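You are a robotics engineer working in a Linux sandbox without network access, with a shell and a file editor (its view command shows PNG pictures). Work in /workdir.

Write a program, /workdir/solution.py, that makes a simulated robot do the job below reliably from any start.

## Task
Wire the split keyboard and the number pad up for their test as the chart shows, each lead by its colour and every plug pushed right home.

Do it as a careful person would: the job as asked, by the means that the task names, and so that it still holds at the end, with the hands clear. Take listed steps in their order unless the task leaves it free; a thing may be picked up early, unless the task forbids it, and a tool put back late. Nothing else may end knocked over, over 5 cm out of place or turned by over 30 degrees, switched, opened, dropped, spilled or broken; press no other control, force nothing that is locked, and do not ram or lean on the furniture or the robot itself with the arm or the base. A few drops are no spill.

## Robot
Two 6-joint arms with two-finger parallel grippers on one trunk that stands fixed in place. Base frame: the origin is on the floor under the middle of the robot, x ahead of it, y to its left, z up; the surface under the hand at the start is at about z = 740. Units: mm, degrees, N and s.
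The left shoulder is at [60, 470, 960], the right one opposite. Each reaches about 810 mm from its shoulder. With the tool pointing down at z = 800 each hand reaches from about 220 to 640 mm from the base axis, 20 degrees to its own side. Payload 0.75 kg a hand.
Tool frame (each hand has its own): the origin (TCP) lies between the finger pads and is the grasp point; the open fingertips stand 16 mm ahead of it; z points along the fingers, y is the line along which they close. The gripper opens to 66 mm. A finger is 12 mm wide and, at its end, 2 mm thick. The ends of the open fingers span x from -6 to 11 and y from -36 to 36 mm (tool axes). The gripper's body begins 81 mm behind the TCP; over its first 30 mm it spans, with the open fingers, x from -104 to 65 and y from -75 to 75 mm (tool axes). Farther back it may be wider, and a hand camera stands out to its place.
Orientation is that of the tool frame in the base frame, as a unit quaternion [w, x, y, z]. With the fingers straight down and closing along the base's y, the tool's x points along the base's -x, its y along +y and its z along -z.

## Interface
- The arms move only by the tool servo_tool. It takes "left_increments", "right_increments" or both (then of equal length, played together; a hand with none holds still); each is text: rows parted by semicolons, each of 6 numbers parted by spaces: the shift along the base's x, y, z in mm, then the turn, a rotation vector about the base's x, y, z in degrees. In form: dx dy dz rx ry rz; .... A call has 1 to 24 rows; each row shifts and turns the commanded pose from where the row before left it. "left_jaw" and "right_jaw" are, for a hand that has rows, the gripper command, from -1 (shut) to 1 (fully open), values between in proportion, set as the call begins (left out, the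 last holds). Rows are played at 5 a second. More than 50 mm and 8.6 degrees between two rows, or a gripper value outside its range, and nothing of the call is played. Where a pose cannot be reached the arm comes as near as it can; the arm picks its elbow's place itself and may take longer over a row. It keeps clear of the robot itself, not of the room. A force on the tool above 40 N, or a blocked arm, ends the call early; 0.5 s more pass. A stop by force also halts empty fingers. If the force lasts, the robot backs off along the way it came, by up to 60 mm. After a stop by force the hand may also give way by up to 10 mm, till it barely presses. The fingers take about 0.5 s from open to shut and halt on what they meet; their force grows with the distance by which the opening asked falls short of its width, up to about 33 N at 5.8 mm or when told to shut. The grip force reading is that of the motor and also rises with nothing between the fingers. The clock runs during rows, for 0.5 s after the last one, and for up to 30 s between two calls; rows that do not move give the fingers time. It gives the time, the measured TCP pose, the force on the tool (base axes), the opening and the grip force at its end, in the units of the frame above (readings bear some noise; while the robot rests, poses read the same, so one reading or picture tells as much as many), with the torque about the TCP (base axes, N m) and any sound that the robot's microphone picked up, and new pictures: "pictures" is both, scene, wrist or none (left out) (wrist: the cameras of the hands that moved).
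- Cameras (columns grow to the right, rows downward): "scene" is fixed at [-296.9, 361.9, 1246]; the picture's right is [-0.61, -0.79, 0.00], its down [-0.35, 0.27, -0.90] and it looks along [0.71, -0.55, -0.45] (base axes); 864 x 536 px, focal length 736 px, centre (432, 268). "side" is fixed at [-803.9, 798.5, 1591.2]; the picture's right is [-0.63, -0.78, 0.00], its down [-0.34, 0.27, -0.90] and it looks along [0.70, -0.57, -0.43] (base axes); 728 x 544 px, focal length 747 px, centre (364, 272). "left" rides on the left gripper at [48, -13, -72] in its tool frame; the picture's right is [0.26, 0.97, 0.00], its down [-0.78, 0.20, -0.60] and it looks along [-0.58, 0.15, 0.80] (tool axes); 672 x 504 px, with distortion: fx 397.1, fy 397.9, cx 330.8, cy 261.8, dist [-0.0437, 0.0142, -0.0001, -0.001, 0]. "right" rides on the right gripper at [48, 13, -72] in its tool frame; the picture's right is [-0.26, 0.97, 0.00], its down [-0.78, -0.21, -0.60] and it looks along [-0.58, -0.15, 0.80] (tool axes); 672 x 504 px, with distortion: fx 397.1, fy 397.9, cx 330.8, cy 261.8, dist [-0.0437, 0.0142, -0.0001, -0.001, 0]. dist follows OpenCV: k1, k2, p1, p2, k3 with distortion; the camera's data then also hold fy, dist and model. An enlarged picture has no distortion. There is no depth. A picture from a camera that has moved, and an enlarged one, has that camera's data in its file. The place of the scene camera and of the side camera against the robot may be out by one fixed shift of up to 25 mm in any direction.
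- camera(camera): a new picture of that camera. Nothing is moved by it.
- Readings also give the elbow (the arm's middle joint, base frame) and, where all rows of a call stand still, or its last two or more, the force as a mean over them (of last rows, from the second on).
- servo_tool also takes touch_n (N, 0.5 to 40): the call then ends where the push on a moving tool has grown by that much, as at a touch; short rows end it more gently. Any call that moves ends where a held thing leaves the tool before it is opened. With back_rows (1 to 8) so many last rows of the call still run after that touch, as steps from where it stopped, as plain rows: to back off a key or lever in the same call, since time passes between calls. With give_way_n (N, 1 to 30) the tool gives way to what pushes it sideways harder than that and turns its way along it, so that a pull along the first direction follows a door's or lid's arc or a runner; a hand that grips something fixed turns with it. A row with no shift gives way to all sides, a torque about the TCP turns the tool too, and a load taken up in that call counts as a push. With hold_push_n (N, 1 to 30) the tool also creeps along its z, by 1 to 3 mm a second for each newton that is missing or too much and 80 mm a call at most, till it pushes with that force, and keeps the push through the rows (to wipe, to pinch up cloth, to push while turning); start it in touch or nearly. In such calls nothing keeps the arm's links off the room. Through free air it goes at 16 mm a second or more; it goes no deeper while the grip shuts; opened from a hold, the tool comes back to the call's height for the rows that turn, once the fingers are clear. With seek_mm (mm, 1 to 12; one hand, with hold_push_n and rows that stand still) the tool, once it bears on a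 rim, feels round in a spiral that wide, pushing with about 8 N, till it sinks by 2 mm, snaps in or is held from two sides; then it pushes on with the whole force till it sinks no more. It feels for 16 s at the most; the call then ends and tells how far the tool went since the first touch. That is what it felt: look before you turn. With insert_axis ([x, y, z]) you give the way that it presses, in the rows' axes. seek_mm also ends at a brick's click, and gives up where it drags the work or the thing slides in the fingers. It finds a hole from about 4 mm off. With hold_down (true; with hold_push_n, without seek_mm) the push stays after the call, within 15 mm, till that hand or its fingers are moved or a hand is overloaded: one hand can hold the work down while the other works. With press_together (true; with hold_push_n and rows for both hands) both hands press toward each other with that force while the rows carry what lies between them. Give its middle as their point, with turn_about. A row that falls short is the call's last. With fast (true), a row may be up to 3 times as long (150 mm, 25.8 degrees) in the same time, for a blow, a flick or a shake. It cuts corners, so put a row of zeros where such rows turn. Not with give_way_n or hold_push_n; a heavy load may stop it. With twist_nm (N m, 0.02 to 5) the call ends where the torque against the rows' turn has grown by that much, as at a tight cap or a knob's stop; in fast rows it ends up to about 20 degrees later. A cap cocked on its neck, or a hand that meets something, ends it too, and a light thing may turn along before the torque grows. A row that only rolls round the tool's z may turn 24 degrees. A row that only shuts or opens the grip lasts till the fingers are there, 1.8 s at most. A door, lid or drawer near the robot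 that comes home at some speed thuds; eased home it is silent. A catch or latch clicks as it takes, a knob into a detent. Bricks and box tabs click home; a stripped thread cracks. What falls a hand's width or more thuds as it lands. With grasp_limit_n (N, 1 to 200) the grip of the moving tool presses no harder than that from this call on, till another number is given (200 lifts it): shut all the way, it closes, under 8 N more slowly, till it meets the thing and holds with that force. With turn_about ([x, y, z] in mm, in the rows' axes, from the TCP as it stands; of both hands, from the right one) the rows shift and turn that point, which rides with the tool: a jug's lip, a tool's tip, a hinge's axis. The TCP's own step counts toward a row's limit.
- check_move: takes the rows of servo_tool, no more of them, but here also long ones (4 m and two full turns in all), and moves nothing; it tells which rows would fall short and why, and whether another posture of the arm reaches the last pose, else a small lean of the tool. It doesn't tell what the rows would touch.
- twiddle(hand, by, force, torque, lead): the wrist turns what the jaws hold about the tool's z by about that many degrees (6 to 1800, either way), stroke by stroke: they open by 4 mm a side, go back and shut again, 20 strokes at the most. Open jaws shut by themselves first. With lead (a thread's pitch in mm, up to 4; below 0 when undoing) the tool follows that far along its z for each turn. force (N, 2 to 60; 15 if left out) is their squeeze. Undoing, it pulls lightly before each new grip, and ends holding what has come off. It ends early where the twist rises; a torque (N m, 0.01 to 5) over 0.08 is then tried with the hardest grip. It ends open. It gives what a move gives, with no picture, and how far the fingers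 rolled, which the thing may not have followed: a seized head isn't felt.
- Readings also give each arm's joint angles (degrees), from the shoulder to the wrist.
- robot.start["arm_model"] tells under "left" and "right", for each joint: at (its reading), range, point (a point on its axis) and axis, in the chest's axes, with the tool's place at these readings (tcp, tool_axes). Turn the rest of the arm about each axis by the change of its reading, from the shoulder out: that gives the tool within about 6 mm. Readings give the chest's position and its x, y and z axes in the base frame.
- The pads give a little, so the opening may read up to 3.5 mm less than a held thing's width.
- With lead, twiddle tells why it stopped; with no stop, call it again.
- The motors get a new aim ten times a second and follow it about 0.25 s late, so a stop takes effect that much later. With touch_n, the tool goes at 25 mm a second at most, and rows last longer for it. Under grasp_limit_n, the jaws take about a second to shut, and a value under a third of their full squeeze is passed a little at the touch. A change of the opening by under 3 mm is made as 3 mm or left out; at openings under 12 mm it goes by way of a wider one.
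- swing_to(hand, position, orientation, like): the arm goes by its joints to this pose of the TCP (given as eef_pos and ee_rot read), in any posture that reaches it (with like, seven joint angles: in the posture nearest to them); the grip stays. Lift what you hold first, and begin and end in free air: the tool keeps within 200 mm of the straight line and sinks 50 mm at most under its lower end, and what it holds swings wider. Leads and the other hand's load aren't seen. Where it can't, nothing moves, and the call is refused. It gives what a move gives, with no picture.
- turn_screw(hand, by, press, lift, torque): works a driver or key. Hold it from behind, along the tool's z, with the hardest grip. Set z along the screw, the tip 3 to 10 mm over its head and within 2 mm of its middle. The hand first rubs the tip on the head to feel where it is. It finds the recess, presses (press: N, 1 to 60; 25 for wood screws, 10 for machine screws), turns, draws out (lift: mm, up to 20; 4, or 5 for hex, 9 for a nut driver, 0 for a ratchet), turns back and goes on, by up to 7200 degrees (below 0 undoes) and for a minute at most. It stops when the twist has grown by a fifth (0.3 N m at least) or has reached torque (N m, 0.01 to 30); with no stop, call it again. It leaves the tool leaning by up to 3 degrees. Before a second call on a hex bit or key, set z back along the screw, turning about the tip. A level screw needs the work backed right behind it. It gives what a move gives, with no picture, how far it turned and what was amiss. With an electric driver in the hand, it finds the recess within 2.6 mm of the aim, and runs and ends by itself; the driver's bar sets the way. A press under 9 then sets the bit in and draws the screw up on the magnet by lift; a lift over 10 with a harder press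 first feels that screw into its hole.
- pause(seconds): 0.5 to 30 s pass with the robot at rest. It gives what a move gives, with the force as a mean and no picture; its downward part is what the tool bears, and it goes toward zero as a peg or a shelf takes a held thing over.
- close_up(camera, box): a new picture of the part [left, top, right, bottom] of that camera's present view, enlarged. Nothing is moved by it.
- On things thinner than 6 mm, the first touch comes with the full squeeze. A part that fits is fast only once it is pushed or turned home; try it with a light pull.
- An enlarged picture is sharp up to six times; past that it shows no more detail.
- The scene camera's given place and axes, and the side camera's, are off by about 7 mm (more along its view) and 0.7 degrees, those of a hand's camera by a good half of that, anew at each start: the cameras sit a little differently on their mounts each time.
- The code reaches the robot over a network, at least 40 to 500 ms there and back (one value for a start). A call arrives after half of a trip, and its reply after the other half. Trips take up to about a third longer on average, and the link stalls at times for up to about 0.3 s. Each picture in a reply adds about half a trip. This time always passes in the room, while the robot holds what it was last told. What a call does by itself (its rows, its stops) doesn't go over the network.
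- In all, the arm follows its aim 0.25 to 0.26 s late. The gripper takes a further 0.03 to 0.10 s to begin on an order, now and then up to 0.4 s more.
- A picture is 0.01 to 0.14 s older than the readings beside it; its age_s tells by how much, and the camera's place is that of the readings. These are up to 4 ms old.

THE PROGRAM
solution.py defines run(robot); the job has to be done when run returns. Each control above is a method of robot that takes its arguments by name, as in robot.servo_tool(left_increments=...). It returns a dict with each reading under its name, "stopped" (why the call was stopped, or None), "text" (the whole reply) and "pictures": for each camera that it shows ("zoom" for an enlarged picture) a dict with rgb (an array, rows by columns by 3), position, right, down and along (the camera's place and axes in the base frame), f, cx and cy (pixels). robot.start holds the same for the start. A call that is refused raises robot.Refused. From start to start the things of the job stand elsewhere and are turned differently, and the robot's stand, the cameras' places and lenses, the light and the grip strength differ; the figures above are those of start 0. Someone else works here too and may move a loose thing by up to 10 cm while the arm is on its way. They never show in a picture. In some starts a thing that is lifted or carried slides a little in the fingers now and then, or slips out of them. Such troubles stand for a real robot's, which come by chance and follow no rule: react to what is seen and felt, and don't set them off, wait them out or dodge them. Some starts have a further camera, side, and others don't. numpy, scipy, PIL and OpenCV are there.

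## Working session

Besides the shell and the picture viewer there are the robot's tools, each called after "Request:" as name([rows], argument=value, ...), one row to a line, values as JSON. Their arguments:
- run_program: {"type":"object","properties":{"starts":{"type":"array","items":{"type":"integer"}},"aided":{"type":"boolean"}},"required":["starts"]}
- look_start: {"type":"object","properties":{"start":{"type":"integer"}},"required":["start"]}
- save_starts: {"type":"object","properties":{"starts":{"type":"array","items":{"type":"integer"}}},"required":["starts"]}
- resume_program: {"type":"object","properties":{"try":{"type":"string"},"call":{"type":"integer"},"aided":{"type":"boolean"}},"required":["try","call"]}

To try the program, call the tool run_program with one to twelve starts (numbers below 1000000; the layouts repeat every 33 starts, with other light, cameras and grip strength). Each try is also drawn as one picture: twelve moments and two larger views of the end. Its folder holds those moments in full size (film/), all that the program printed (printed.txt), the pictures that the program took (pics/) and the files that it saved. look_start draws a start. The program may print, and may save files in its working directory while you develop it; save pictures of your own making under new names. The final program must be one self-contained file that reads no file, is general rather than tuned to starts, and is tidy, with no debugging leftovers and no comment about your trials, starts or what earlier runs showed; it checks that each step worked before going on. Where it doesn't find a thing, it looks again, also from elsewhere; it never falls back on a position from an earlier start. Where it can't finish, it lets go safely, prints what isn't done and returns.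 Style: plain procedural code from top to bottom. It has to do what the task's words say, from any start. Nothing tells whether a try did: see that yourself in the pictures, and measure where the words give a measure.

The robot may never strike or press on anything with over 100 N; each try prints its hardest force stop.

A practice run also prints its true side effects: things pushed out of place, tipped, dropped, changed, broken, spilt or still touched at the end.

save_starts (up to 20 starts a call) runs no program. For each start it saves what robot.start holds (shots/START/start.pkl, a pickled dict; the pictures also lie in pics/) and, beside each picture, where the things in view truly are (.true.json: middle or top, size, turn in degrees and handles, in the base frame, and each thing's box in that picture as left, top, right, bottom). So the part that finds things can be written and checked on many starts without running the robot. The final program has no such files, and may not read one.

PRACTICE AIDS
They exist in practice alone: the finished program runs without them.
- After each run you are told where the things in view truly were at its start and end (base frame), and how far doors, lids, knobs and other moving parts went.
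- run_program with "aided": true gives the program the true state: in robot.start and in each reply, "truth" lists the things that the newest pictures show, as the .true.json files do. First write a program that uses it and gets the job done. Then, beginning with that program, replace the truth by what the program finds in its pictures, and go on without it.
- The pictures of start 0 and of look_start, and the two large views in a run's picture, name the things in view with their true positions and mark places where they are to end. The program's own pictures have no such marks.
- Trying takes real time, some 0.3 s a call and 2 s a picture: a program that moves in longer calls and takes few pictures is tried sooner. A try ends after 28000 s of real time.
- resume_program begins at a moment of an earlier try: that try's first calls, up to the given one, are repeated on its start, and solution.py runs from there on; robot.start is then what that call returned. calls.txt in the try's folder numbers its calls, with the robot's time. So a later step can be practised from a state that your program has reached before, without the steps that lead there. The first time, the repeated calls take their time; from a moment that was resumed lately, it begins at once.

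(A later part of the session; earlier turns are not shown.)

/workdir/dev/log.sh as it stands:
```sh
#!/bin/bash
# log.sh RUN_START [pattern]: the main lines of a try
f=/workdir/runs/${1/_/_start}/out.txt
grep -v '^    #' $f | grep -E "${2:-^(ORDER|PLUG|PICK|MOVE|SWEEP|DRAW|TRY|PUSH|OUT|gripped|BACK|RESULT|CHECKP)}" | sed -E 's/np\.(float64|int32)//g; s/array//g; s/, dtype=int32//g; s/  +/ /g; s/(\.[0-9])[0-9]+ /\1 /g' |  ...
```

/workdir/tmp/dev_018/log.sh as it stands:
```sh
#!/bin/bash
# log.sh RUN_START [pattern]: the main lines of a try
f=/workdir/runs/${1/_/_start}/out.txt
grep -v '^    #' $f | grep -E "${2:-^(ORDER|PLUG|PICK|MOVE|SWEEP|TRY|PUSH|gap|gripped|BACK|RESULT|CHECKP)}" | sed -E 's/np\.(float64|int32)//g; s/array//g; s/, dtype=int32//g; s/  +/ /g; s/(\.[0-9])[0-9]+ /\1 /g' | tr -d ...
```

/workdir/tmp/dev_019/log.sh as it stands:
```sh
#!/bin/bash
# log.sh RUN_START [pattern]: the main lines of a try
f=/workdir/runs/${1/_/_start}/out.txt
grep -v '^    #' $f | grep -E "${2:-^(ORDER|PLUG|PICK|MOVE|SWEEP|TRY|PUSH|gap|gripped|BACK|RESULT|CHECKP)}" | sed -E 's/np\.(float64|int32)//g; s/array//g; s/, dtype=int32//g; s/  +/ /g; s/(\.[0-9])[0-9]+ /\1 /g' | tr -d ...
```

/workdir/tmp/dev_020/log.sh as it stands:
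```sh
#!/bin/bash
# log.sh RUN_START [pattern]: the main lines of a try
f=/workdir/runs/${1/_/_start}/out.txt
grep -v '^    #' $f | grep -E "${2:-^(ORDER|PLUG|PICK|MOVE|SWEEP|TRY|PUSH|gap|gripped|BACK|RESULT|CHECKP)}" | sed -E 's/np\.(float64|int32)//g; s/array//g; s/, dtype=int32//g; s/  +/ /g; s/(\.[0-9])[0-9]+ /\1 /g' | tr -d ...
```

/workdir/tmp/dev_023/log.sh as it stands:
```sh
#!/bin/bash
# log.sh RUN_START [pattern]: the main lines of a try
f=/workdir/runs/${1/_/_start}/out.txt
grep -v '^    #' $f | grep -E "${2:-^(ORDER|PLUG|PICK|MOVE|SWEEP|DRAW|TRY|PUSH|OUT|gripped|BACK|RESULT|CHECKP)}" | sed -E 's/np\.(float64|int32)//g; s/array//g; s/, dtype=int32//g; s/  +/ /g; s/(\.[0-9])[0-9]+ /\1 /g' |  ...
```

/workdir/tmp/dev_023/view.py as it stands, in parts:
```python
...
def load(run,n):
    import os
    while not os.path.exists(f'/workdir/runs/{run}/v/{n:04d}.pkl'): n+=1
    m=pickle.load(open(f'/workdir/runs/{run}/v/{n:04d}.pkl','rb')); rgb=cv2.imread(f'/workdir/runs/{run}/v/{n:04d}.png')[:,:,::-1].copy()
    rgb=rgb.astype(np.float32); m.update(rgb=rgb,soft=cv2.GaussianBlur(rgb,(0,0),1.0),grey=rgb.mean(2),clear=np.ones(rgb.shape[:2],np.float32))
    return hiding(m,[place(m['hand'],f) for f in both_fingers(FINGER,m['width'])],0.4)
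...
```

Request:
run_program(starts=[0,5,7,9,10,13,18,20,22,23,24,25], aided=true)

```text
start 0: the program ran to its end; ended at 894 s after 675 calls; force stops 0; side effects: none; picture: runs/030_start0/film.png
truly, at the start (base frame, mm): red test lead middle [428.0, 57.0, 743.0]; red small jack plug middle [404.0, 209.0, 745.0], turned 9.0 degrees; red small jack plug middle [453.0, -95.0, 745.0], turned -171.0 degrees; blue test lead middle [278.0, -84.0, 742.0]; blue narrow usb plug middle [271.0, 155.0, 744.0], turned 7.0 degrees; yellow test lead middle [315.0, 58.0, 743.0]; yellow narrow usb plug middle [278.0, 219.0, 744.0], turned 15.0 degrees; yellow wide usb plug middle [351.0, -105.0, 745.0], turned -167.0 degrees; white test lead middle [411.0, -300.0, 743.0]; white large jack plug middle [416.0, -133.0, 747.0], turned -2.0 degrees; white large jack plug middle [407.0, -467.0, 747.0], turned 178.0 degrees; black test lead middle [295.0, -406.0, 743.0]; black power plug middle [298.0, -230.0, 746.0], turned -1.0 degrees; black power plug middle [294.0, -583.0, 746.0], turned 179.0 degrees; left keyboard half middle [522.0, 25.0, 786.0], turned 90.0 degrees; number pad middle [517.0, -106.0, 786.0], turned 88.0 degrees
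truly, at the end (base frame, mm): red test lead middle [368.0, 87.0, 767.0]; red small jack plug middle [441.0, 134.0, 778.0], turned -90.0 degrees; red small jack plug middle [459.0, 60.0, 780.0], turned 90.0 degrees; blue test lead middle [343.0, -127.0, 758.0]; blue narrow usb plug middle [455.0, -10.0, 780.0], turned -91.0 degrees; blue wide usb plug middle [455.0, -256.0, 780.0], turned -90.0 degrees; yellow test lead middle [368.0, -166.0, 764.0]; yellow narrow usb plug middle [455.0, -117.0, 780.0], turned -90.0 degrees; yellow wide usb plug middle [456.0, -208.0, 780.0], turned -90.0 degrees; white test lead middle [380.0, -377.0, 760.0]; white large jack plug middle [466.0, -304.0, 780.0], turned -90.0 degrees; white large jack plug middle [466.0, -447.0, 780.0], turned -90.0 degrees; black test lead middle [374.0, -453.0, 765.0]; black power plug middle [456.0, -352.0, 780.0], turned -90.0 degrees; black power plug middle [456.0, -547.0, 780.0], turned -90.0 degrees; right keyboard half middle [505.0, 168.0, 785.0], turned 90.0 degrees

start 5: the program ran to its end; ended at 1148 s after 720 calls; force stops 0; side effects: none; picture: runs/030_start5/film.png
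truly, at the start (base frame, mm): red test lead middle [347.0, 118.0, 743.0]; red small jack plug middle [375.0, 269.0, 745.0], turned -10.0 degrees; red small jack plug middle [320.0, -34.0, 745.0], turned 170.0 degrees; blue test lead middle [238.0, 62.0, 742.0]; blue narrow usb plug middle [256.0, 302.0, 744.0], turned 0.0 degrees; blue wide usb plug middle [219.0, -179.0, 745.0], turned 176.0 degrees; yellow test lead middle [251.0, 69.0, 744.0]; yellow narrow usb plug middle [226.0, 233.0, 744.0], turned 4.0 degrees; yellow wide usb plug middle [279.0, -95.0, 745.0], turned -174.0 degrees; white test lead middle [349.0, -334.0, 743.0]; white large jack plug middle [334.0, -168.0, 747.0], turned 5.0 degrees; white large jack plug middle [366.0, -500.0, 747.0], turned -175.0 degrees; black test lead middle [270.0, -366.0, 743.0]; black power plug middle [288.0, -190.0, 746.0], turned -6.0 degrees; black power plug middle [254.0, -542.0, 746.0], turned 174.0 degrees; number pad middle [460.0, -57.0, 786.0], turned 94.0 degrees
truly, at the end (base frame, mm): red test lead middle [325.0, 152.0, 768.0]; red small jack plug middle [409.0, 185.0, 780.0], turned -90.0 degrees; red small jack plug middle [409.0, 120.0, 780.0], turned 90.0 degrees; blue test lead middle [294.0, -76.0, 758.0]; blue narrow usb plug middle [405.0, 50.0, 780.0], turned -90.0 degrees; blue wide usb plug middle [405.0, -206.0, 780.0], turned -90.0 degrees; yellow test lead middle [318.0, -116.0, 762.0]; yellow narrow usb plug middle [405.0, -67.0, 780.0], turned -90.0 degrees; yellow wide usb plug middle [405.0, -158.0, 780.0], turned -90.0 degrees; white test lead middle [326.0, -321.0, 770.0]; white large jack plug middle [416.0, -254.0, 780.0], turned -90.0 degrees; white large jack plug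 middle [416.0, -397.0, 780.0], turned -91.0 degrees; black test lead middle [332.0, -415.0, 762.0]; black power plug middle [406.0, -302.0, 780.0], turned -88.0 degrees; black power plug middle [405.0, -497.0, 780.0], turned -93.0 degrees; right keyboard half middle [473.0, 220.0, 786.0], turned 90.0 degrees

start 7: the program ran to its end; ended at 760 s after 641 calls; force stops 0; side effects: none; picture: runs/030_start7/film.png
truly, at the start (base frame, mm): red test lead middle [358.0, 114.0, 743.0]; red small jack plug middle [370.0, 267.0, 745.0], turned -4.0 degrees; red small jack plug middle [348.0, -40.0, 745.0], turned 176.0 degrees; blue test lead middle [268.0, -21.0, 742.0]; blue narrow usb plug middle [261.0, 219.0, 744.0], turned 2.0 degrees; blue wide usb plug middle [275.0, -262.0, 745.0], turned -178.0 degrees; yellow test lead middle [387.0, 17.0, 743.0]; yellow narrow usb plug middle [411.0, 181.0, 744.0], turned -8.0 degrees; yellow wide usb plug middle [363.0, -148.0, 745.0], turned 172.0 degrees; white test lead middle [367.0, -303.0, 744.0]; white large jack plug middle [409.0, -142.0, 747.0], turned -8.0 degrees; white large jack plug middle [289.0, -449.0, 747.0], turned 144.0 degrees; black test lead middle [361.0, -406.0, 743.0]; black power plug middle [318.0, -235.0, 746.0], turned 14.0 degrees; black power plug middle [405.0, -577.0, 746.0], turned -166.0 degrees; left keyboard half middle [516.0, 82.0, 786.0], turned 90.0 degrees
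truly, at the end (base frame, mm): red test lead middle [390.0, 159.0, 765.0]; red small jack plug middle [459.0, 185.0, 780.0], turned -90.0 degrees; red small jack plug middle [459.0, 117.0, 780.0], turned 90.0 degrees; blue test lead middle [344.0, -80.0, 758.0]; blue narrow usb plug middle [455.0, 47.0, 780.0], turned -90.0 degrees; blue wide usb plug middle [455.0, -206.0, 780.0], turned -90.0 degrees; yellow test lead middle [369.0, -111.0, 763.0]; yellow narrow usb plug middle [455.0, -57.0, 780.0], turned -90.0 degrees; yellow wide usb plug middle [455.0, -158.0, 780.0], turned -90.0 degrees; white test lead middle [379.0, -319.0, 769.0]; white large jack plug middle [466.0, -254.0, 780.0], turned 90.0 degrees; white large jack plug middle [466.0, -397.0, 780.0], turned -87.0 degrees; black test lead middle [374.0, -399.0, 765.0]; black power plug middle [456.0, -302.0, 780.0], turned -90.0 degrees; black power plug middle [456.0, -497.0, 780.0], turned -90.0 degrees; right keyboard half middle [523.0, 220.0, 786.0], turned 90.0 degrees

start 9: the program ran to its end; ended at 852 s after 701 calls; force stops 2, the hardest at 40 N; side effects: none; picture: runs/030_start9/film.png
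truly, at the start (base frame, mm): red test lead middle [466.0, 127.0, 743.0]; red small jack plug middle [460.0, 281.0, 745.0], turned 2.0 degrees; red small jack plug middle [474.0, -27.0, 745.0], turned -177.0 degrees; blue test lead middle [356.0, -58.0, 742.0]; blue narrow usb plug middle [352.0, 183.0, 744.0], turned 1.0 degrees; blue wide usb plug middle [359.0, -299.0, 745.0], turned -179.0 degrees; yellow test lead middle [389.0, 107.0, 743.0]; yellow narrow usb plug middle [370.0, 271.0, 744.0], turned 6.0 degrees; yellow wide usb plug middle [408.0, -58.0, 745.0], turned -174.0 degrees; white test lead middle [421.0, -272.0, 743.0]; white large jack plug middle [475.0, -114.0, 747.0], turned -19.0 degrees; white large jack plug middle [368.0, -430.0, 747.0], turned 161.0 degrees; black test lead middle [466.0, -418.0, 743.0]; black power plug middle [457.0, -241.0, 746.0], turned 3.0 degrees; black power plug middle [477.0, -594.0, 746.0], turned -177.0 degrees; left keyboard half middle [611.0, 75.0, 786.0], turned 90.0 degrees
truly, at the end (base frame, mm): red test lead middle [499.0, 170.0, 762.0]; red small jack plug middle [559.0, 200.0, 780.0], turned -89.0 degrees; red small jack plug middle [559.0, 110.0, 780.0], turned 89.0 degrees; blue test lead middle [443.0, -85.0, 759.0]; blue narrow usb plug middle [555.0, 41.0, 780.0], turned -90.0 degrees; blue wide usb plug middle [555.0, -206.0, 780.0], turned -90.0 degrees; yellow test lead middle [468.0, -116.0, 764.0]; yellow narrow usb plug middle [555.0, -67.0, 780.0], turned -90.0 degrees; yellow wide usb plug middle [555.0, -158.0, 780.0], turned -90.0 degrees; white test lead middle [477.0, -329.0, 767.0]; white large jack plug middle [566.0, -254.0, 780.0], turned -90.0 degrees; white large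 jack plug middle [566.0, -397.0, 780.0], turned -90.0 degrees; black test lead middle [474.0, -404.0, 766.0]; black power plug middle [556.0, -302.0, 780.0], turned -90.0 degrees; black power plug middle [555.0, -497.0, 780.0], turned -90.0 degrees; right keyboard half middle [623.0, 236.0, 786.0], turned 90.0 degrees

start 10: the program ran to its end; ended at 1037 s after 682 calls; force stops 0; side effects: none; picture: runs/030_start10/film.png
truly, at the start (base frame, mm): red test lead middle [487.0, 119.0, 743.0]; red small jack plug middle [487.0, 273.0, 745.0], turned 0.0 degrees; red small jack plug middle [489.0, -35.0, 745.0], turned -180.0 degrees; blue test lead middle [359.0, 54.0, 742.0]; blue narrow usb plug middle [316.0, 290.0, 744.0], turned 10.0 degrees; blue wide usb plug middle [403.0, -184.0, 745.0], turned -170.0 degrees; yellow test lead middle [384.0, 127.0, 743.0]; yellow narrow usb plug middle [377.0, 292.0, 744.0], turned 2.0 degrees; yellow wide usb plug middle [390.0, -40.0, 745.0], turned -178.0 degrees; white test lead middle [473.0, -388.0, 743.0]; white large jack plug middle [477.0, -221.0, 747.0], turned -1.0 degrees; white large jack plug middle [472.0, -555.0, 747.0], turned 179.0 degrees; black test lead middle [317.0, -319.0, 743.0]; black power plug middle [337.0, -144.0, 746.0], turned -6.0 degrees; black power plug middle [298.0, -495.0, 746.0], turned 174.0 degrees; left keyboard half middle [546.0, 75.0, 785.0], turned 85.0 degrees
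truly, at the end (base frame, mm): red test lead middle [418.0, 157.0, 766.0]; red small jack plug middle [509.0, 185.0, 780.0], turned -90.0 degrees; red small jack plug middle [491.0, 110.0, 778.0], turned 89.0 degrees; blue test lead middle [385.0, -80.0, 758.0]; blue narrow usb plug middle [487.0, 41.0, 778.0], turned -90.0 degrees; blue wide usb plug middle [506.0, -206.0, 780.0], turned -90.0 degrees; yellow test lead middle [410.0, -117.0, 762.0]; yellow narrow usb plug middle [487.0, -61.0, 778.0], turned -91.0 degrees; yellow wide usb plug middle [505.0, -158.0, 780.0], turned -90.0 degrees; white test lead middle [434.0, -317.0, 760.0]; white large jack plug middle [516.0, -254.0, 780.0], turned -90.0 degrees; white large jack plug middle [516.0, -397.0, 780.0], turned -90.0 degrees; black test lead middle [423.0, -402.0, 765.0]; black power plug middle [506.0, -302.0, 780.0], turned -89.0 degrees; black power plug middle [506.0, -497.0, 780.0], turned -91.0 degrees; right keyboard half middle [573.0, 220.0, 786.0], turned 90.0 degrees

start 13: the program ran to its end; ended at 808 s after 647 calls; force stops 0; side effects: none; picture: runs/030_start13/film.png
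truly, at the start (base frame, mm): red test lead middle [386.0, 146.0, 743.0]; red small jack plug middle [403.0, 299.0, 745.0], turned -6.0 degrees; red small jack plug middle [370.0, -8.0, 745.0], turned 174.0 degrees; blue test lead middle [267.0, 58.0, 742.0]; blue narrow usb plug middle [278.0, 298.0, 744.0], turned -3.0 degrees; blue wide usb plug middle [256.0, -184.0, 745.0], turned 177.0 degrees; yellow test lead middle [287.0, 49.0, 744.0]; yellow narrow usb plug middle [264.0, 212.0, 745.0], turned 11.0 degrees; yellow wide usb plug middle [297.0, -117.0, 745.0], turned -176.0 degrees; white test lead middle [329.0, -263.0, 743.0]; white large jack plug middle [384.0, -105.0, 747.0], turned -19.0 degrees; white large jack plug middle [277.0, -421.0, 747.0], turned 161.0 degrees; black test lead middle [404.0, -399.0, 743.0]; black power plug middle [436.0, -225.0, 746.0], turned -10.0 degrees; black power plug middle [374.0, -573.0, 746.0], turned 170.0 degrees; left keyboard half middle [521.0, 72.0, 786.0], turned 90.0 degrees
truly, at the end (base frame, mm): red test lead middle [378.0, 159.0, 762.0]; red small jack plug middle [459.0, 189.0, 780.0], turned -90.0 degrees; red small jack plug middle [459.0, 107.0, 780.0], turned -91.0 degrees; blue test lead middle [342.0, -85.0, 758.0]; blue narrow usb plug middle [455.0, 37.0, 780.0], turned -90.0 degrees; blue wide usb plug middle [455.0, -206.0, 780.0], turned -90.0 degrees; yellow test lead middle [369.0, -115.0, 762.0]; yellow narrow usb plug middle [455.0, -65.0, 780.0], turned -90.0 degrees; yellow wide usb plug middle [456.0, -158.0, 780.0], turned -90.0 degrees; white test lead middle [377.0, -329.0, 768.0]; white large jack plug middle [466.0, -254.0, 780.0], turned -90.0 degrees; white large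 jack plug middle [466.0, -397.0, 780.0], turned -90.0 degrees; black test lead middle [374.0, -402.0, 765.0]; black power plug middle [456.0, -302.0, 780.0], turned -89.0 degrees; black power plug middle [456.0, -497.0, 780.0], turned -91.0 degrees; right keyboard half middle [523.0, 224.0, 786.0], turned 90.0 degrees

start 18: the program ran to its end; ended at 1014 s after 646 calls; force stops 0; side effects: none; picture: runs/030_start18/film.png
truly, at the start (base frame, mm): red test lead middle [504.0, 119.0, 743.0]; red small jack plug middle [498.0, 273.0, 745.0], turned 2.0 degrees; red small jack plug middle [510.0, -35.0, 745.0], turned -178.0 degrees; blue test lead middle [315.0, -105.0, 742.0]; blue narrow usb plug middle [334.0, 135.0, 744.0], turned -4.0 degrees; blue wide usb plug middle [296.0, -346.0, 745.0], turned 176.0 degrees; yellow test lead middle [381.0, 115.0, 743.0]; yellow narrow usb plug middle [317.0, 268.0, 744.0], turned 23.0 degrees; yellow wide usb plug middle [445.0, -38.0, 745.0], turned -157.0 degrees; white test lead middle [467.0, -287.0, 743.0]; white large jack plug middle [460.0, -120.0, 747.0], turned 2.0 degrees; white large jack plug middle [475.0, -453.0, 747.0], turned -177.0 degrees; black test lead middle [359.0, -371.0, 743.0]; black power plug middle [344.0, -195.0, 746.0], turned 5.0 degrees; black power plug middle [375.0, -547.0, 746.0], turned -175.0 degrees; left keyboard half middle [570.0, 70.0, 786.0], turned 91.0 degrees
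truly, at the end (base frame, mm): red test lead middle [450.0, 160.0, 763.0]; red small jack plug middle [509.0, 185.0, 780.0], turned -90.0 degrees; red small jack plug middle [509.0, 105.0, 780.0], turned -88.0 degrees; blue test lead middle [392.0, -85.0, 758.0]; blue narrow usb plug middle [505.0, 35.0, 780.0], turned -90.0 degrees; blue wide usb plug middle [505.0, -206.0, 780.0], turned -90.0 degrees; yellow test lead middle [418.0, -115.0, 762.0]; yellow narrow usb plug middle [505.0, -67.0, 780.0], turned -91.0 degrees; yellow wide usb plug middle [505.0, -158.0, 780.0], turned -90.0 degrees; white test lead middle [429.0, -318.0, 766.0]; white large jack plug middle [516.0, -254.0, 780.0], turned -90.0 degrees; white large jack plug middle [516.0, -397.0, 780.0], turned 92.0 degrees; black test lead middle [423.0, -401.0, 767.0]; black power plug middle [506.0, -302.0, 780.0], turned -89.0 degrees; black power plug middle [506.0, -497.0, 780.0], turned -90.0 degrees; right keyboard half middle [573.0, 220.0, 786.0], turned 90.0 degrees

start 20: the program ran to its end; ended at 773 s after 624 calls; force stops 0; side effects: none; picture: runs/030_start20/film.png
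truly, at the start (base frame, mm): red test lead middle [370.0, 129.0, 743.0]; red small jack plug middle [368.0, 283.0, 745.0], turned 1.0 degrees; red small jack plug middle [373.0, -25.0, 745.0], turned -179.0 degrees; blue test lead middle [271.0, 15.0, 742.0]; blue narrow usb plug middle [273.0, 255.0, 744.0], turned 0.0 degrees; blue wide usb plug middle [269.0, -227.0, 745.0], turned 180.0 degrees; yellow test lead middle [333.0, 31.0, 743.0]; yellow narrow usb plug middle [356.0, 195.0, 744.0], turned -8.0 degrees; yellow wide usb plug middle [311.0, -134.0, 745.0], turned 172.0 degrees; white test lead middle [393.0, -279.0, 743.0]; white large jack plug middle [421.0, -114.0, 747.0], turned -10.0 degrees; white large jack plug middle [367.0, -444.0, 747.0], turned 171.0 degrees; black test lead middle [330.0, -393.0, 743.0]; black power plug middle [362.0, -219.0, 746.0], turned -11.0 degrees; black power plug middle [298.0, -566.0, 746.0], turned 170.0 degrees; left keyboard half middle [522.0, 75.0, 786.0], turned 90.0 degrees
truly, at the end (base frame, mm): red test lead middle [396.0, 166.0, 762.0]; red small jack plug middle [459.0, 190.0, 780.0], turned -90.0 degrees; red small jack plug middle [459.0, 110.0, 780.0], turned 88.0 degrees; blue test lead middle [343.0, -86.0, 759.0]; blue narrow usb plug middle [455.0, 40.0, 780.0], turned -90.0 degrees; blue wide usb plug middle [455.0, -206.0, 780.0], turned -90.0 degrees; yellow test lead middle [368.0, -117.0, 763.0]; yellow narrow usb plug middle [455.0, -71.0, 780.0], turned -90.0 degrees; yellow wide usb plug middle [455.0, -158.0, 780.0], turned -90.0 degrees; white test lead middle [377.0, -321.0, 768.0]; white large jack plug middle [466.0, -254.0, 780.0], turned -90.0 degrees; white large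 jack plug middle [466.0, -397.0, 780.0], turned -90.0 degrees; black test lead middle [383.0, -405.0, 771.0]; black power plug middle [455.0, -302.0, 780.0], turned -89.0 degrees; black power plug middle [456.0, -497.0, 780.0], turned -90.0 degrees; right keyboard half middle [523.0, 225.0, 786.0], turned 90.0 degrees

start 22: the program ran to its end; ended at 883 s after 740 calls; force stops 0; side effects: none; picture: runs/030_start22/film.png
truly, at the start (base frame, mm): red test lead middle [396.0, 134.0, 743.0]; red small jack plug middle [395.0, 288.0, 745.0], turned 0.0 degrees; red small jack plug middle [399.0, -20.0, 745.0], turned -179.0 degrees; blue test lead middle [298.0, 42.0, 742.0]; blue narrow usb plug middle [297.0, 281.0, 744.0], turned 0.0 degrees; blue wide usb plug middle [298.0, -199.0, 745.0], turned -180.0 degrees; yellow test lead middle [287.0, 56.0, 744.0]; yellow narrow usb plug middle [262.0, 219.0, 744.0], turned 0.0 degrees; yellow wide usb plug middle [328.0, -104.0, 745.0], turned -172.0 degrees; white test lead middle [373.0, -279.0, 743.0]; white large jack plug middle [396.0, -113.0, 747.0], turned -8.0 degrees; white large jack plug middle [353.0, -444.0, 747.0], turned 173.0 degrees; black test lead middle [322.0, -397.0, 743.0]; black power plug middle [339.0, -221.0, 746.0], turned -5.0 degrees; black power plug middle [306.0, -573.0, 746.0], turned 175.0 degrees; left keyboard half middle [519.0, 82.0, 786.0], turned 87.0 degrees
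truly, at the end (base frame, mm): red test lead middle [381.0, 161.0, 764.0]; red small jack plug middle [459.0, 185.0, 780.0], turned -90.0 degrees; red small jack plug middle [459.0, 116.0, 780.0], turned 91.0 degrees; blue test lead middle [344.0, -81.0, 758.0]; blue narrow usb plug middle [455.0, 46.0, 780.0], turned -90.0 degrees; blue wide usb plug middle [455.0, -206.0, 780.0], turned -90.0 degrees; yellow test lead middle [367.0, -120.0, 764.0]; yellow narrow usb plug middle [455.0, -73.0, 780.0], turned -90.0 degrees; yellow wide usb plug middle [455.0, -158.0, 780.0], turned -90.0 degrees; white test lead middle [384.0, -313.0, 761.0]; white large jack plug middle [466.0, -254.0, 780.0], turned -90.0 degrees; white large jack plug middle [466.0, -397.0, 780.0], turned -90.0 degrees; black test lead middle [375.0, -394.0, 763.0]; black power plug middle [456.0, -302.0, 780.0], turned -89.0 degrees; black power plug middle [455.0, -497.0, 780.0], turned -90.0 degrees; right keyboard half middle [523.0, 220.0, 786.0], turned 90.0 degrees

start 23: the program ran to its end; ended at 858 s after 719 calls; force stops 1, the hardest at 43 N; side effects: none; picture: runs/030_start23/film.png
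truly, at the start (base frame, mm): red test lead middle [393.0, 101.0, 744.0]; red small jack plug middle [417.0, 253.0, 745.0], turned -11.0 degrees; red small jack plug middle [370.0, -52.0, 749.0], turned 170.0 degrees; blue test lead middle [351.0, 62.0, 742.0]; blue narrow usb plug middle [292.0, 295.0, 744.0], turned 14.0 degrees; blue wide usb plug middle [410.0, -172.0, 745.0], turned -165.0 degrees; yellow test lead middle [332.0, 29.0, 743.0]; yellow narrow usb plug middle [348.0, 193.0, 745.0], turned -10.0 degrees; yellow wide usb plug middle [322.0, -138.0, 745.0], turned 176.0 degrees; white test lead middle [429.0, -223.0, 743.0]; white large jack plug middle [428.0, -56.0, 747.0], turned 0.0 degrees; white large jack plug middle [431.0, -390.0, 747.0], turned -179.0 degrees; black test lead middle [307.0, -383.0, 743.0]; black power plug middle [319.0, -207.0, 746.0], turned -4.0 degrees; black power plug middle [297.0, -559.0, 746.0], turned 176.0 degrees; left keyboard half middle [515.0, 73.0, 786.0], turned 87.0 degrees
truly, at the end (base frame, mm): red test lead middle [375.0, 149.0, 768.0]; red small jack plug middle [459.0, 185.0, 780.0], turned -90.0 degrees; red small jack plug middle [459.0, 108.0, 780.0], turned 91.0 degrees; blue test lead middle [352.0, -63.0, 758.0]; blue narrow usb plug middle [455.0, 38.0, 780.0], turned -90.0 degrees; blue wide usb plug middle [455.0, -206.0, 780.0], turned -90.0 degrees; yellow test lead middle [368.0, -116.0, 762.0]; yellow narrow usb plug middle [455.0, -67.0, 780.0], turned -90.0 degrees; yellow wide usb plug middle [455.0, -158.0, 780.0], turned -90.0 degrees; white test lead middle [380.0, -327.0, 761.0]; white large jack plug middle [466.0, -254.0, 780.0], turned -90.0 degrees; white large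 jack plug middle [466.0, -397.0, 780.0], turned -90.0 degrees; black test lead middle [374.0, -397.0, 766.0]; black power plug middle [456.0, -302.0, 780.0], turned -90.0 degrees; black power plug middle [456.0, -497.0, 780.0], turned -90.0 degrees; right keyboard half middle [523.0, 220.0, 786.0], turned 90.0 degrees

start 24: the program ran to its end; ended at 941 s after 663 calls; force stops 0; side effects: none; picture: runs/030_start24/film.png
truly, at the start (base frame, mm): red test lead middle [396.0, 92.0, 743.0]; red small jack plug middle [432.0, 242.0, 745.0], turned -13.0 degrees; red small jack plug middle [361.0, -58.0, 745.0], turned 167.0 degrees; blue test lead middle [288.0, -47.0, 745.0]; blue narrow usb plug middle [269.0, 191.0, 744.0], turned 2.0 degrees; blue wide usb plug middle [360.0, -268.0, 747.0], turned -144.0 degrees; yellow test lead middle [331.0, 76.0, 743.0]; yellow narrow usb plug middle [357.0, 239.0, 744.0], turned -9.0 degrees; yellow wide usb plug middle [305.0, -89.0, 745.0], turned 171.0 degrees; white test lead middle [288.0, -340.0, 743.0]; white large jack plug middle [332.0, -179.0, 747.0], turned -16.0 degrees; white large jack plug middle [269.0, -503.0, 747.0], turned 178.0 degrees; black test lead middle [380.0, -448.0, 743.0]; black power plug middle [425.0, -277.0, 746.0], turned -14.0 degrees; black power plug middle [336.0, -619.0, 746.0], turned 166.0 degrees; left keyboard half middle [522.0, 25.0, 786.0], turned 90.0 degrees
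truly, at the end (base frame, mm): red test lead middle [376.0, 101.0, 767.0]; red small jack plug middle [459.0, 133.0, 780.0], turned -90.0 degrees; red small jack plug middle [459.0, 60.0, 780.0], turned 90.0 degrees; blue test lead middle [343.0, -135.0, 758.0]; blue narrow usb plug middle [455.0, -10.0, 780.0], turned -90.0 degrees; blue wide usb plug middle [456.0, -256.0, 780.0], turned -90.0 degrees; yellow test lead middle [368.0, -166.0, 764.0]; yellow narrow usb plug middle [455.0, -117.0, 780.0], turned -90.0 degrees; yellow wide usb plug middle [455.0, -208.0, 780.0], turned -90.0 degrees; white test lead middle [382.0, -367.0, 762.0]; white large jack plug middle [466.0, -304.0, 780.0], turned -90.0 degrees; white large jack plug middle [466.0, -447.0, 780.0], turned -90.0 degrees; black test lead middle [376.0, -455.0, 762.0]; black power plug middle [456.0, -352.0, 780.0], turned -91.0 degrees; black power plug middle [456.0, -547.0, 780.0], turned -90.0 degrees; right keyboard half middle [523.0, 168.0, 786.0], turned 90.0 degrees

start 25: the program ran to its end; ended at 923 s after 744 calls; force stops 0; side effects: none; picture: runs/030_start25/film.png
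truly, at the start (base frame, mm): red test lead middle [334.0, 128.0, 746.0]; red small jack plug middle [385.0, 266.0, 745.0], turned -10.0 degrees; red small jack plug middle [332.0, -5.0, 746.0], turned -149.0 degrees; blue test lead middle [359.0, -44.0, 742.0]; blue narrow usb plug middle [361.0, 195.0, 744.0], turned -3.0 degrees; blue wide usb plug middle [351.0, -285.0, 745.0], turned 179.0 degrees; yellow test lead middle [313.0, 122.0, 743.0]; yellow narrow usb plug middle [331.0, 286.0, 744.0], turned -6.0 degrees; yellow wide usb plug middle [296.0, -44.0, 745.0], turned 174.0 degrees; white test lead middle [389.0, -291.0, 743.0]; white large jack plug middle [397.0, -124.0, 747.0], turned -3.0 degrees; white large jack plug middle [382.0, -458.0, 747.0], turned 177.0 degrees; black test lead middle [260.0, -242.0, 743.0]; black power plug middle [247.0, -66.0, 746.0], turned 4.0 degrees; black power plug middle [275.0, -419.0, 746.0], turned -176.0 degrees; number pad middle [497.0, -59.0, 785.0], turned 95.0 degrees
truly, at the end (base frame, mm): red test lead middle [374.0, 147.0, 771.0]; red small jack plug middle [459.0, 191.0, 780.0], turned -90.0 degrees; red small jack plug middle [459.0, 109.0, 780.0], turned -90.0 degrees; blue test lead middle [369.0, -45.0, 758.0]; blue narrow usb plug middle [455.0, 39.0, 780.0], turned -91.0 degrees; blue wide usb plug middle [455.0, -206.0, 780.0], turned -90.0 degrees; yellow test lead middle [359.0, -122.0, 763.0]; yellow narrow usb plug middle [437.0, -69.0, 778.0], turned -91.0 degrees; yellow wide usb plug middle [455.0, -158.0, 780.0], turned -90.0 degrees; white test lead middle [403.0, -335.0, 769.0]; white large jack plug middle [466.0, -254.0, 780.0], turned -90.0 degrees; white large jack plug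 middle [466.0, -397.0, 780.0], turned -89.0 degrees; black test lead middle [374.0, -403.0, 765.0]; black power plug middle [456.0, -302.0, 780.0], turned -90.0 degrees; black power plug middle [456.0, -497.0, 780.0], turned -90.0 degrees; right keyboard half middle [523.0, 226.0, 786.0], turned 90.0 degrees
```

```bash
cd /workdir; cat runs/030_*/printed.txt | head; grep -lE "hardest press|leant" runs/030_*/out.txt; cat > dev/summ.sh <<'EOF'
#!/bin/bash
for d in /workdir/runs/$1_*; do f=$d/out.txt
echo "$(basename $d): picks $(grep -c '^PICK' $f) moves $(grep -c '^MOVE' $f) sweeps $(grep -c '^SWEEP' $f) tries $(grep -c '^TRY' $f) failed $(grep -c '^TRY.*False' $f) again $(grep -c '^PUSH AGAIN' $f) badgrip $(grep -c '^gripped.*False' $f) putback $(( $(grep -c '^put' $f) - $(grep -c '^MOVE' $f) )) stops $(grep -c 'passed its limit' $f) downs $(grep -c '^down on' $f) overviews $(grep -c '^overview' $f) maxOUT $(grep '^OUT' $f | awk '$2!="None"{if(m==""||$2>m)m=$2}END{print m}') minheld $(grep '^held' $f | awk '{if(m==""||$NF<m)m=$NF}END{print m}') $(grep -c 'slid\|slipp\|left the\|dropped' $f)"
done
EOF
chmod +x dev/summ.sh; dev/summ.sh 030; grep -h "passed its limit" runs/030_*/out.txt | cut -c1-140; cp -r dev tmp/dev_030
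```

```text
030_start0: picks 16 moves 5 sweeps 0 tries 10 failed 0 again 0 badgrip 1 putback 0 stops 0 downs 30 overviews 6 maxOUT -0.15 minheld 0.61 0
030_start10: picks 15 moves 5 sweeps 0 tries 10 failed 0 again 0 badgrip 0 putback 0 stops 0 downs 29 overviews 8 maxOUT -0.23 minheld 0.35 0
030_start13: picks 14 moves 4 sweeps 0 tries 10 failed 0 again 0 badgrip 0 putback 0 stops 0 downs 26 overviews 5 maxOUT -0.30 minheld 0.33 0
030_start18: picks 14 moves 4 sweeps 1 tries 10 failed 0 again 0 badgrip 0 putback 0 stops 0 downs 27 overviews 6 maxOUT -0.16 minheld 0.48 0
030_start20: picks 12 moves 2 sweeps 0 tries 11 failed 1 again 0 badgrip 0 putback 0 stops 0 downs 23 overviews 5 maxOUT -0.12 minheld 0.47 0
030_start22: picks 16 moves 5 sweeps 0 tries 11 failed 0 again 0 badgrip 0 putback 0 stops 0 downs 30 overviews 7 maxOUT -0.15 minheld 0.43 0
030_start23: picks 13 moves 2 sweeps 0 tries 11 failed 0 again 1 badgrip 0 putback 0 stops 1 downs 28 overviews 6 maxOUT -0.11 minheld 0.54 0
030_start24: picks 12 moves 2 sweeps 0 tries 10 failed 0 again 1 badgrip 0 putback 0 stops 0 downs 24 overviews 7 maxOUT 0.67 minheld 0.35 0
030_start25: picks 17 moves 7 sweeps 1 tries 11 failed 1 again 0 badgrip 0 putback -4 stops 0 downs 33 overviews 9 maxOUT -0.07 minheld 0.60 0
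030_start5: picks 17 moves 7 sweeps 1 tries 10 failed 0 again 0 badgrip 0 putback -1 stops 0 downs 34 overviews 9 maxOUT -0.34 minheld 0.60 0
030_start7: picks 13 moves 3 sweeps 0 tries 10 failed 0 again 0 badgrip 0 putback 0 stops 0 downs 27 overviews 8 maxOUT -0.38 minheld 0.64 0
030_start9: picks 14 moves 4 sweeps 0 tries 10 failed 0 again 0 badgrip 0 putback 0 stops 2 downs 27 overviews 9 maxOUT -0.13 minheld 0.32 0
    #131 r 7 at [ 293.06 -552.51  758.85] aim [ 3.74 -0.49  0.05] F [-0.  2.  4.] w 24.40  stopped in row 7 (right hand): the force on the t
    #32 l 4 at [544.47 236.82 795.02] aim [-2.27 -6.32 -0.72] F [-4.  1.  0.] w 43.90  stopped in row 4 (left hand): the force on the tool p
    #609 l 6 at [555.38 212.04 794.78] aim [-4.48 -8.84 -1.28] F [ 4. -2.  2.] w 9.50  stopped in row 6 (left hand): the force on the tool p
```

View /workdir/runs/030_start25/film.png

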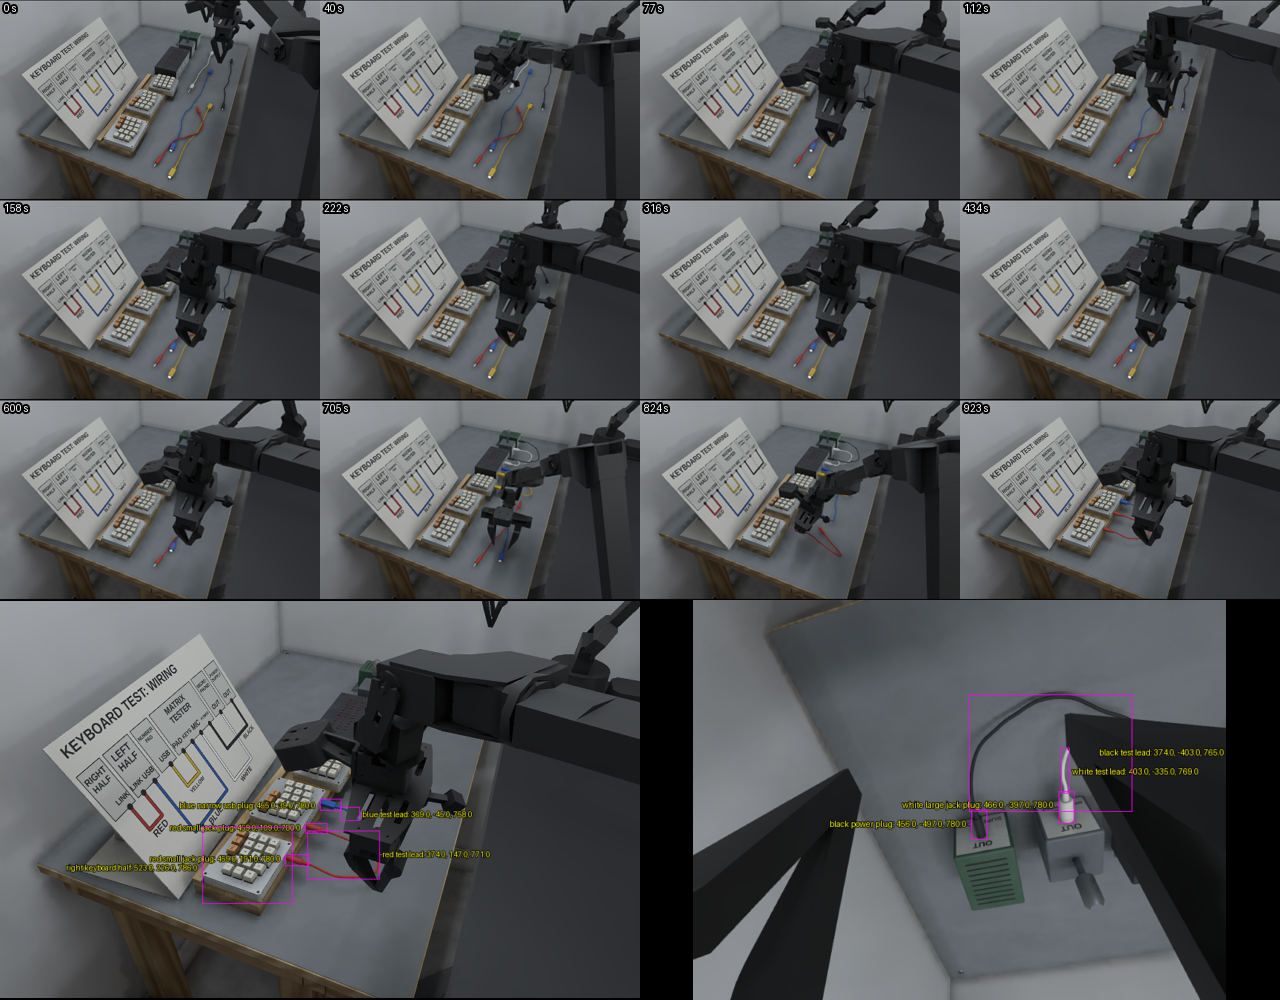

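```bash
cd /workdir; echo == 22; dev/log.sh 030_22 | awk '/CHECKPOINT/{h=$0;n=0} /^TRY/{n++; if(n==2)print h}'; dev/log.sh 030_22 '^(TRY|CHECKP|OUT|RESULT)' | grep -B3 -A3 -n "OUT None 0\.[0-9]\|OUT None -" | head -20; echo == 23; dev/log.sh 030_23 '^(TRY|CHECKP|OUT|PUSH)' | grep -B3 -A3 "PUSH\|OUT None 0\.[0-9]\|OUT None -" | head -30; echo == 24;  dev/log.sh 030_24 '^(TRY|CHECKP|OUT|PUSH|gap)' 120| grep -B4 -A3 "PUSH"; echo == 0;  dev/log.sh 030_0 | grep -B4 -A6 "gripped.*False"; echo == 25; dev/log.sh 030_25 | grep -vE '^(OUT|RESULT)' | awk '/CHECKPOINT/{if(n>5)print b; b="";n=0} {b=b"\n"$0;n++}' | cut -c1-130 | head -60
```

```text
== 22
49-OUT -0.6 0.60
50-RESULT red left half True
51-CHECKPOINT 589 black tester
52:OUT None -0.43
53-TRY power tester right 20 home True [9.4 0.5 0.59]
54-OUT -1.4 0.60
55-RESULT black tester True
== 23
OUT -0.5 0.60
CHECKPOINT 597 black supply
OUT -0.1 -0.35
PUSH AGAIN -0.1 True False
OUT -1.3 0.60
CHECKPOINT 621 black tester
OUT None -0.35
TRY power tester right 20 home True [9.6 0.2 0.52]
OUT -1.2 0.60
CHECKPOINT 660 white microphone
== 24
OUT -1.8 -0.67
CHECKPOINT 581 black tester
gap power [ 0.2 0.0 -1.0 -1.7 -2.7 0.03] 0.7 [(0.69, ([-0.3, 0.1, 1.2])), (0.7, ([0.1, 0.2, 1.1])), (0.7, ([ 0.3, 0. , -
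OUT 0.6 -0.05
PUSH AGAIN 0.6 True False
gap power [ 1.4 0.1 -0.1 -1.7 -2.8 -0.9 ] 0.7 [(0.76, ([1.1, 0.1, 0.1])), (0.77, ([ 1.3, 0.1, -0.1])), (0.77, ([ 1.4, 0.
OUT -1.2 0.60
CHECKPOINT 604 white tester
== 0
CHECKPOINT 351 yellow number pad
OUT None 0
PLUG yellow narrow usb [295.7 51.5 741.52] 102.5 roll -6.0 number pad room 169.5 T[299.0, 49.0, 744.0]/13.0/90
PICK right {17.0, 20.0, 0.0, 0.0, 15.0, 24.5, -1.8, 5.0}
gripped 0.0 False [-5.4 5.7 27.1 0.7 20.9 -0.26]
PLUG yellow narrow usb [295.1 51.4 740.83] 103.0 roll -0.5 number pad room 170.2 T[300.0, 49.0, 744.0]/13.0/90
MOVE to [340. 36.5 740.8 0. 0. 90. ] 0
PICK right {39.0, 20.0, 0.0, 0.0, 5.5, 18.5, 0.0, 0.0}
gripped 5.8 True [-30.8 1.7 28.0 -0.0 18.6 -0.04]
PLUG yellow narrow usb [340.9 21.2 741.39] 88.5 roll 0.2 number pad room 124.3 T[344.0, 19.0, 744.0]/-1.0/90
PICK right {17.0, 20.0, 0.0, 0.0, 15.0, 28.0, 0.0, 0.0}
== 25

CHECKPOINT 170 black tester
PLUG black power [ 271.7 -232.0 746.12] 109.0 roll 4.2 tester room 204.5 T[264.0, -235.0, 746.0]/20.0/90 [456.0, -497.0, 780.0]/-9
MOVE to [ 325. -226.9 746.1 0. 0. 90. ] 0
PICK right {17.0, 30.0, 0.0, 0.0, 11.9, 24.9, 0.0, 0.0}
PLUG black power [ 271.5 -231.8 747.96] 109.6 roll -9.4 tester room 204.7 T[264.0, -235.0, 746.0]/20.0/90 [456.0, -497.0, 780.0]/-
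MOVE to [ 325. -206.9 747.9 0. 0. 90. ] 0
PICK right {39.0, 20.0, 0.0, 0.0, 5.5, 18.5, 0.0, 0.0}
PLUG black power [ 271.8 -232.0 747.06] 108.7 roll 8.1 tester room 204.4 T[264.0, -235.0, 746.0]/20.0/90 [456.0, -497.0, 780.0]/-9
MOVE to [ 325. -206.9 747.0 0. 0. 90. ] 0
PICK right {17.0, 30.0, 0.0, 0.0, 11.9, 24.9, 0.0, 0.0}
PLUG black power [ 271.7 -231.9 747.27] 109.6 roll -7.9 tester room 204.5 T[264.0, -235.0, 746.0]/20.0/90 [456.0, -497.0, 780.0]/-
MOVE to [ 325. -206.9 747.2 0. 0. 90. ] 0
PICK right {39.0, 20.0, 0.0, 0.0, 5.5, 18.5, 0.0, 0.0}
PLUG black power [ 271.6 -232.1 747.52] 109.6 roll -8.8 tester room 204.6 T[264.0, -235.0, 746.0]/20.0/90 [456.0, -497.0, 780.0]/-
SWEEP right -15 1 behind 34 room 198.1 length 25
PLUG black power [ 299.3 -229.0 748.24] 94.7 roll -1.2 tester room 176.9 T[291.0, -233.0, 746.0]/5.0/90 [456.0, -497.0, 780.0]/-90
PICK right {17.0, 20.0, 0.0, 0.0, 11.9, 24.9, 0.0, 0.0}
gripped 10.5 True [-11.7 2.6 16.8 0.2 18.2 0.31]
TRY power tester right 20 home True [9.5 1.8 0.74]

CHECKPOINT 255 white tester
PLUG white large jack [ 403.6 -128.6 749.2 ] 87.3 roll 1.5 tester room 55.5 T[397.0, -124.0, 747.0]/-3.0/90 [382.0, -458.0, 747.0]
MOVE to [ 325.6 -186.9 749.2 0. 0. 87.37] 0
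PICK right {24.0, 5.0, 0.0, 0.0, 14.8, 27.8, 0.0, 0.0}
gripped 13.7 True [-20.5 -0.8 10.4 0.5 7.0 -0.25]
PLUG white large jack [ 317.5 -194.2 748.72] 103.2 roll -2.3 tester room 158.7 T[307.0, -188.0, 747.0]/13.0/90 [377.0, -458.0, 748
PICK right {17.0, 20.0, 0.0, 0.0, 14.8, 27.8, 0.0, 0.0}
gripped 13.7 True [-12.7 -1.7 15.8 -0.9 21.8 -1.07]
DRAW [ 317.7 -196.2 826.33] [316.3 -85.7 828.03] -78.83
TRY large jack tester right 20 home True [30.4 2.9 2.38]

CHECKPOINT 319 white microphone
PLUG white large jack [ 398.0 -373.6 750.1 ] -69.4 roll 1.2 microphone room 78.2 T[466.0, -254.0, 780.0]/-90.0/90 [392.0, -388.0, 
MOVE to [ 344.9 -494.0 750.1 0. 0. -69.49] 0
PICK right {17.0, 5.0, 0.0, 0.0, 14.8, 27.8, 0.0, 0.0}
gripped 13.7 True [-13.6 0.4 11.5 -0.6 5.5 -0.38]
PLUG white large jack [ 335.2 -477.7 751.58] -99.5 roll 1.7 microphone room 141.0 T[466.0, -254.0, 780.0]/-90.0/90 [323.0, -492.0,
PICK right {17.0, 20.0, 0.0, 0.0, 14.8, 27.8, 0.0, 0.0}
gripped 13.7 True [-14.4 0.1 15.7 -1.7 21.0 0.06]
TRY large jack microphone right 20 home True [30.2 1.5 1.29]

CHECKPOINT 476 blue tester
MOVE to [310. 312.2 743.5 0. 0. 90. ] 0
PICK left {17.0, 20.0, 0.0, 0.0, 15.0, 24.5, 1.8, 6.0}
gripped 13.9 True [-12.7 -0.7 23.1 1.1 18.2 -0.71]
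PLUG blue wide usb [ 362.4 -182.3 743.83] -95.5 roll -0.8 tester room 113.7 T[355.0, -186.0, 745.0]/175.0/90
PICK right {17.0, 20.0, 0.0, 0.0, 16.0, 29.0, 0.0, 0.0}
gripped 15.1 True [-12.0 -0.6 18.6 -0. 20.1 -0.11]
TRY wide usb tester right 20 home True [ 8.7 1.7 -0.1 ]

CHECKPOINT 535 blue left half
PLUG blue narrow usb [327.2 225.0 743.22] 94.7 roll -4.7 left half room 144.8 T[324.0, 220.0, 744.0]/5.0/90
PICK left {17.0, 25.0, 0.0, 0.0, 15.0, 28.0, 0.0, 0.0}
gripped 13.9 True [-12.5 0.1 20.7 0.3 23.6 0.01]
TRY narrow usb left half left 25 home False [ 0.2 -0.7 0.25]
TRY narrow usb left half left 25 home True [6.5 0.2 0.41]

CHECKPOINT 633 red right half
PLUG red small jack [393.7 265.6 745.36] 75.9 roll -0.5 right half room 78.3 T[391.0, 264.0, 746.0]/-15.0/90 [340.0, -38.0, 746.0]
```

```bash
cd /workdir; cat > dev/hist.py <<'EOF'
"""hist.py RUN colour: how the true places of plugs change"""
import sys,glob,pickle,numpy as np
run=sys.argv[1].replace('_','_start'); last=[]
for f in sorted(glob.glob('/workdir/runs/%s/v/*.pkl'%run)):
    m=pickle.load(open(f,'rb'))
    for t in m['truth'] or []:
        if sys.argv[2] in t['name'] and 'plug' in t['name']:
            c=np.r_[t['centre'],t['yaw']%180]
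            if not any(abs(c-l)[:3].max()<1.1 and abs(c-l)[3]<3 for l in last[-2:]): print(f[-8:-4],c.astype(int),end=' | ')
            last=[l for l in last if abs(c-l)[1]>60]+[c]
print()
EOF
for r in 22 23 24; do echo == $r; python dev/hist.py 030_$r black; grep CHECKP runs/030_start$r/out.txt | head -12 | cut -d' ' -f2- | tr '\n' '|'; echo; done
```

```text
== 22
0002 [ 339 -221  746  175] | 0002 [ 306 -573  746  175] | 0133 [ 340 -223  813  175] | 0133 [ 306 -566  746  173] | 0136 [ 428 -295  781   91] | 0136 [ 305 -566  746  170] | 0141 [ 427 -296  779   90] | 0159 [ 456 -302  780   90] | 0174 [ 303 -566  813  172] | 0177 [ 425 -491  781   90] | 0182 [ 429 -492  781   90] | 0200 [ 455 -497  781   90] | 0268 [ 417 -309  746   92] | 0289 [ 350 -284  746  128] | 0298 [ 350 -282  751  140] | 0301 [ 348 -290  747  139] | 0306 [ 354 -291  746  135] | 0326 [ 373 -302  747  124] | 0617 [ 326 -267  746  130] | 0636 [ 383 -287  746  111] | 0645 [ 384 -286  815  109] | 0648 [ 428 -294  780   91] | 0653 [ 431 -295  780   90] | 0677 [ 456 -302  780   91] | 
119 black tester|160 black supply|201 white tester|243 white microphone|327 yellow tester|369 yellow number pad|413 blue tester|450 blue left half|492 red right half|531 red left half|589 black tester|678 black supply|
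== 23
0002 [ 319 -207  746  176] | 0002 [ 297 -559  746  176] | 0135 [ 319 -214  746  175] | 0135 [ 299 -558  812  177] | 0138 [ 316 -214  746  175] | 0138 [ 427 -488  780   90] | 0143 [ 427 -490  777   90] | 0176 [ 317 -216  746    2] | 0176 [ 456 -497  780   90] | 0192 [ 319 -220  813    2] | 0195 [ 428 -294  779   91] | 0212 [ 456 -302  780   90] | 0237 [ 354 -230  747  139] | 0237 [ 455 -496  780   86] | 0247 [ 354 -241  782  125] | 0250 [ 343 -314  747  124] | 0255 [ 348 -316  746  117] | 0274 [ 376 -323  747  107] | 0291 [ 391 -315  749   99] | 0294 [ 382 -324  746  100] | 0637 [ 379 -322  812  100] | 0640 [ 427 -294  780   90] | 0659 [ 456 -302  780   90] | 
120 black supply|177 black tester|213 white microphone|275 white tester|320 yellow tester|359 yellow number pad|403 blue tester|460 blue left half|508 red right half|556 red left half|597 black supply|621 black tester|
== 24
0002 [ 425 -277  746  166] | 0002 [ 336 -619  746  166] | 0152 [ 426 -281  746   14] | 0152 [ 322 -536  746   19] | 0162 [ 423 -281  746   15] | 0162 [ 323 -537  815   19] | 0165 [ 432 -282  746  135] | 0165 [ 427 -539  780   90] | 0170 [ 427 -537  777   90] | 0187 [ 432 -282  746  139] | 0187 [ 456 -547  780   90] | 0213 [ 397 -280  746  153] | 0223 [ 393 -282  810  154] | 0226 [ 428 -345  780   90] | 0231 [ 430 -344  779   89] | 0247 [ 455 -352  779   89] | 
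126 black supply|188 black tester|248 white tester|289 white microphone|334 yellow tester|373 yellow number pad|421 blue tester|458 blue left half|498 red right half|538 red left half|577 black supply|581 black tester|
```

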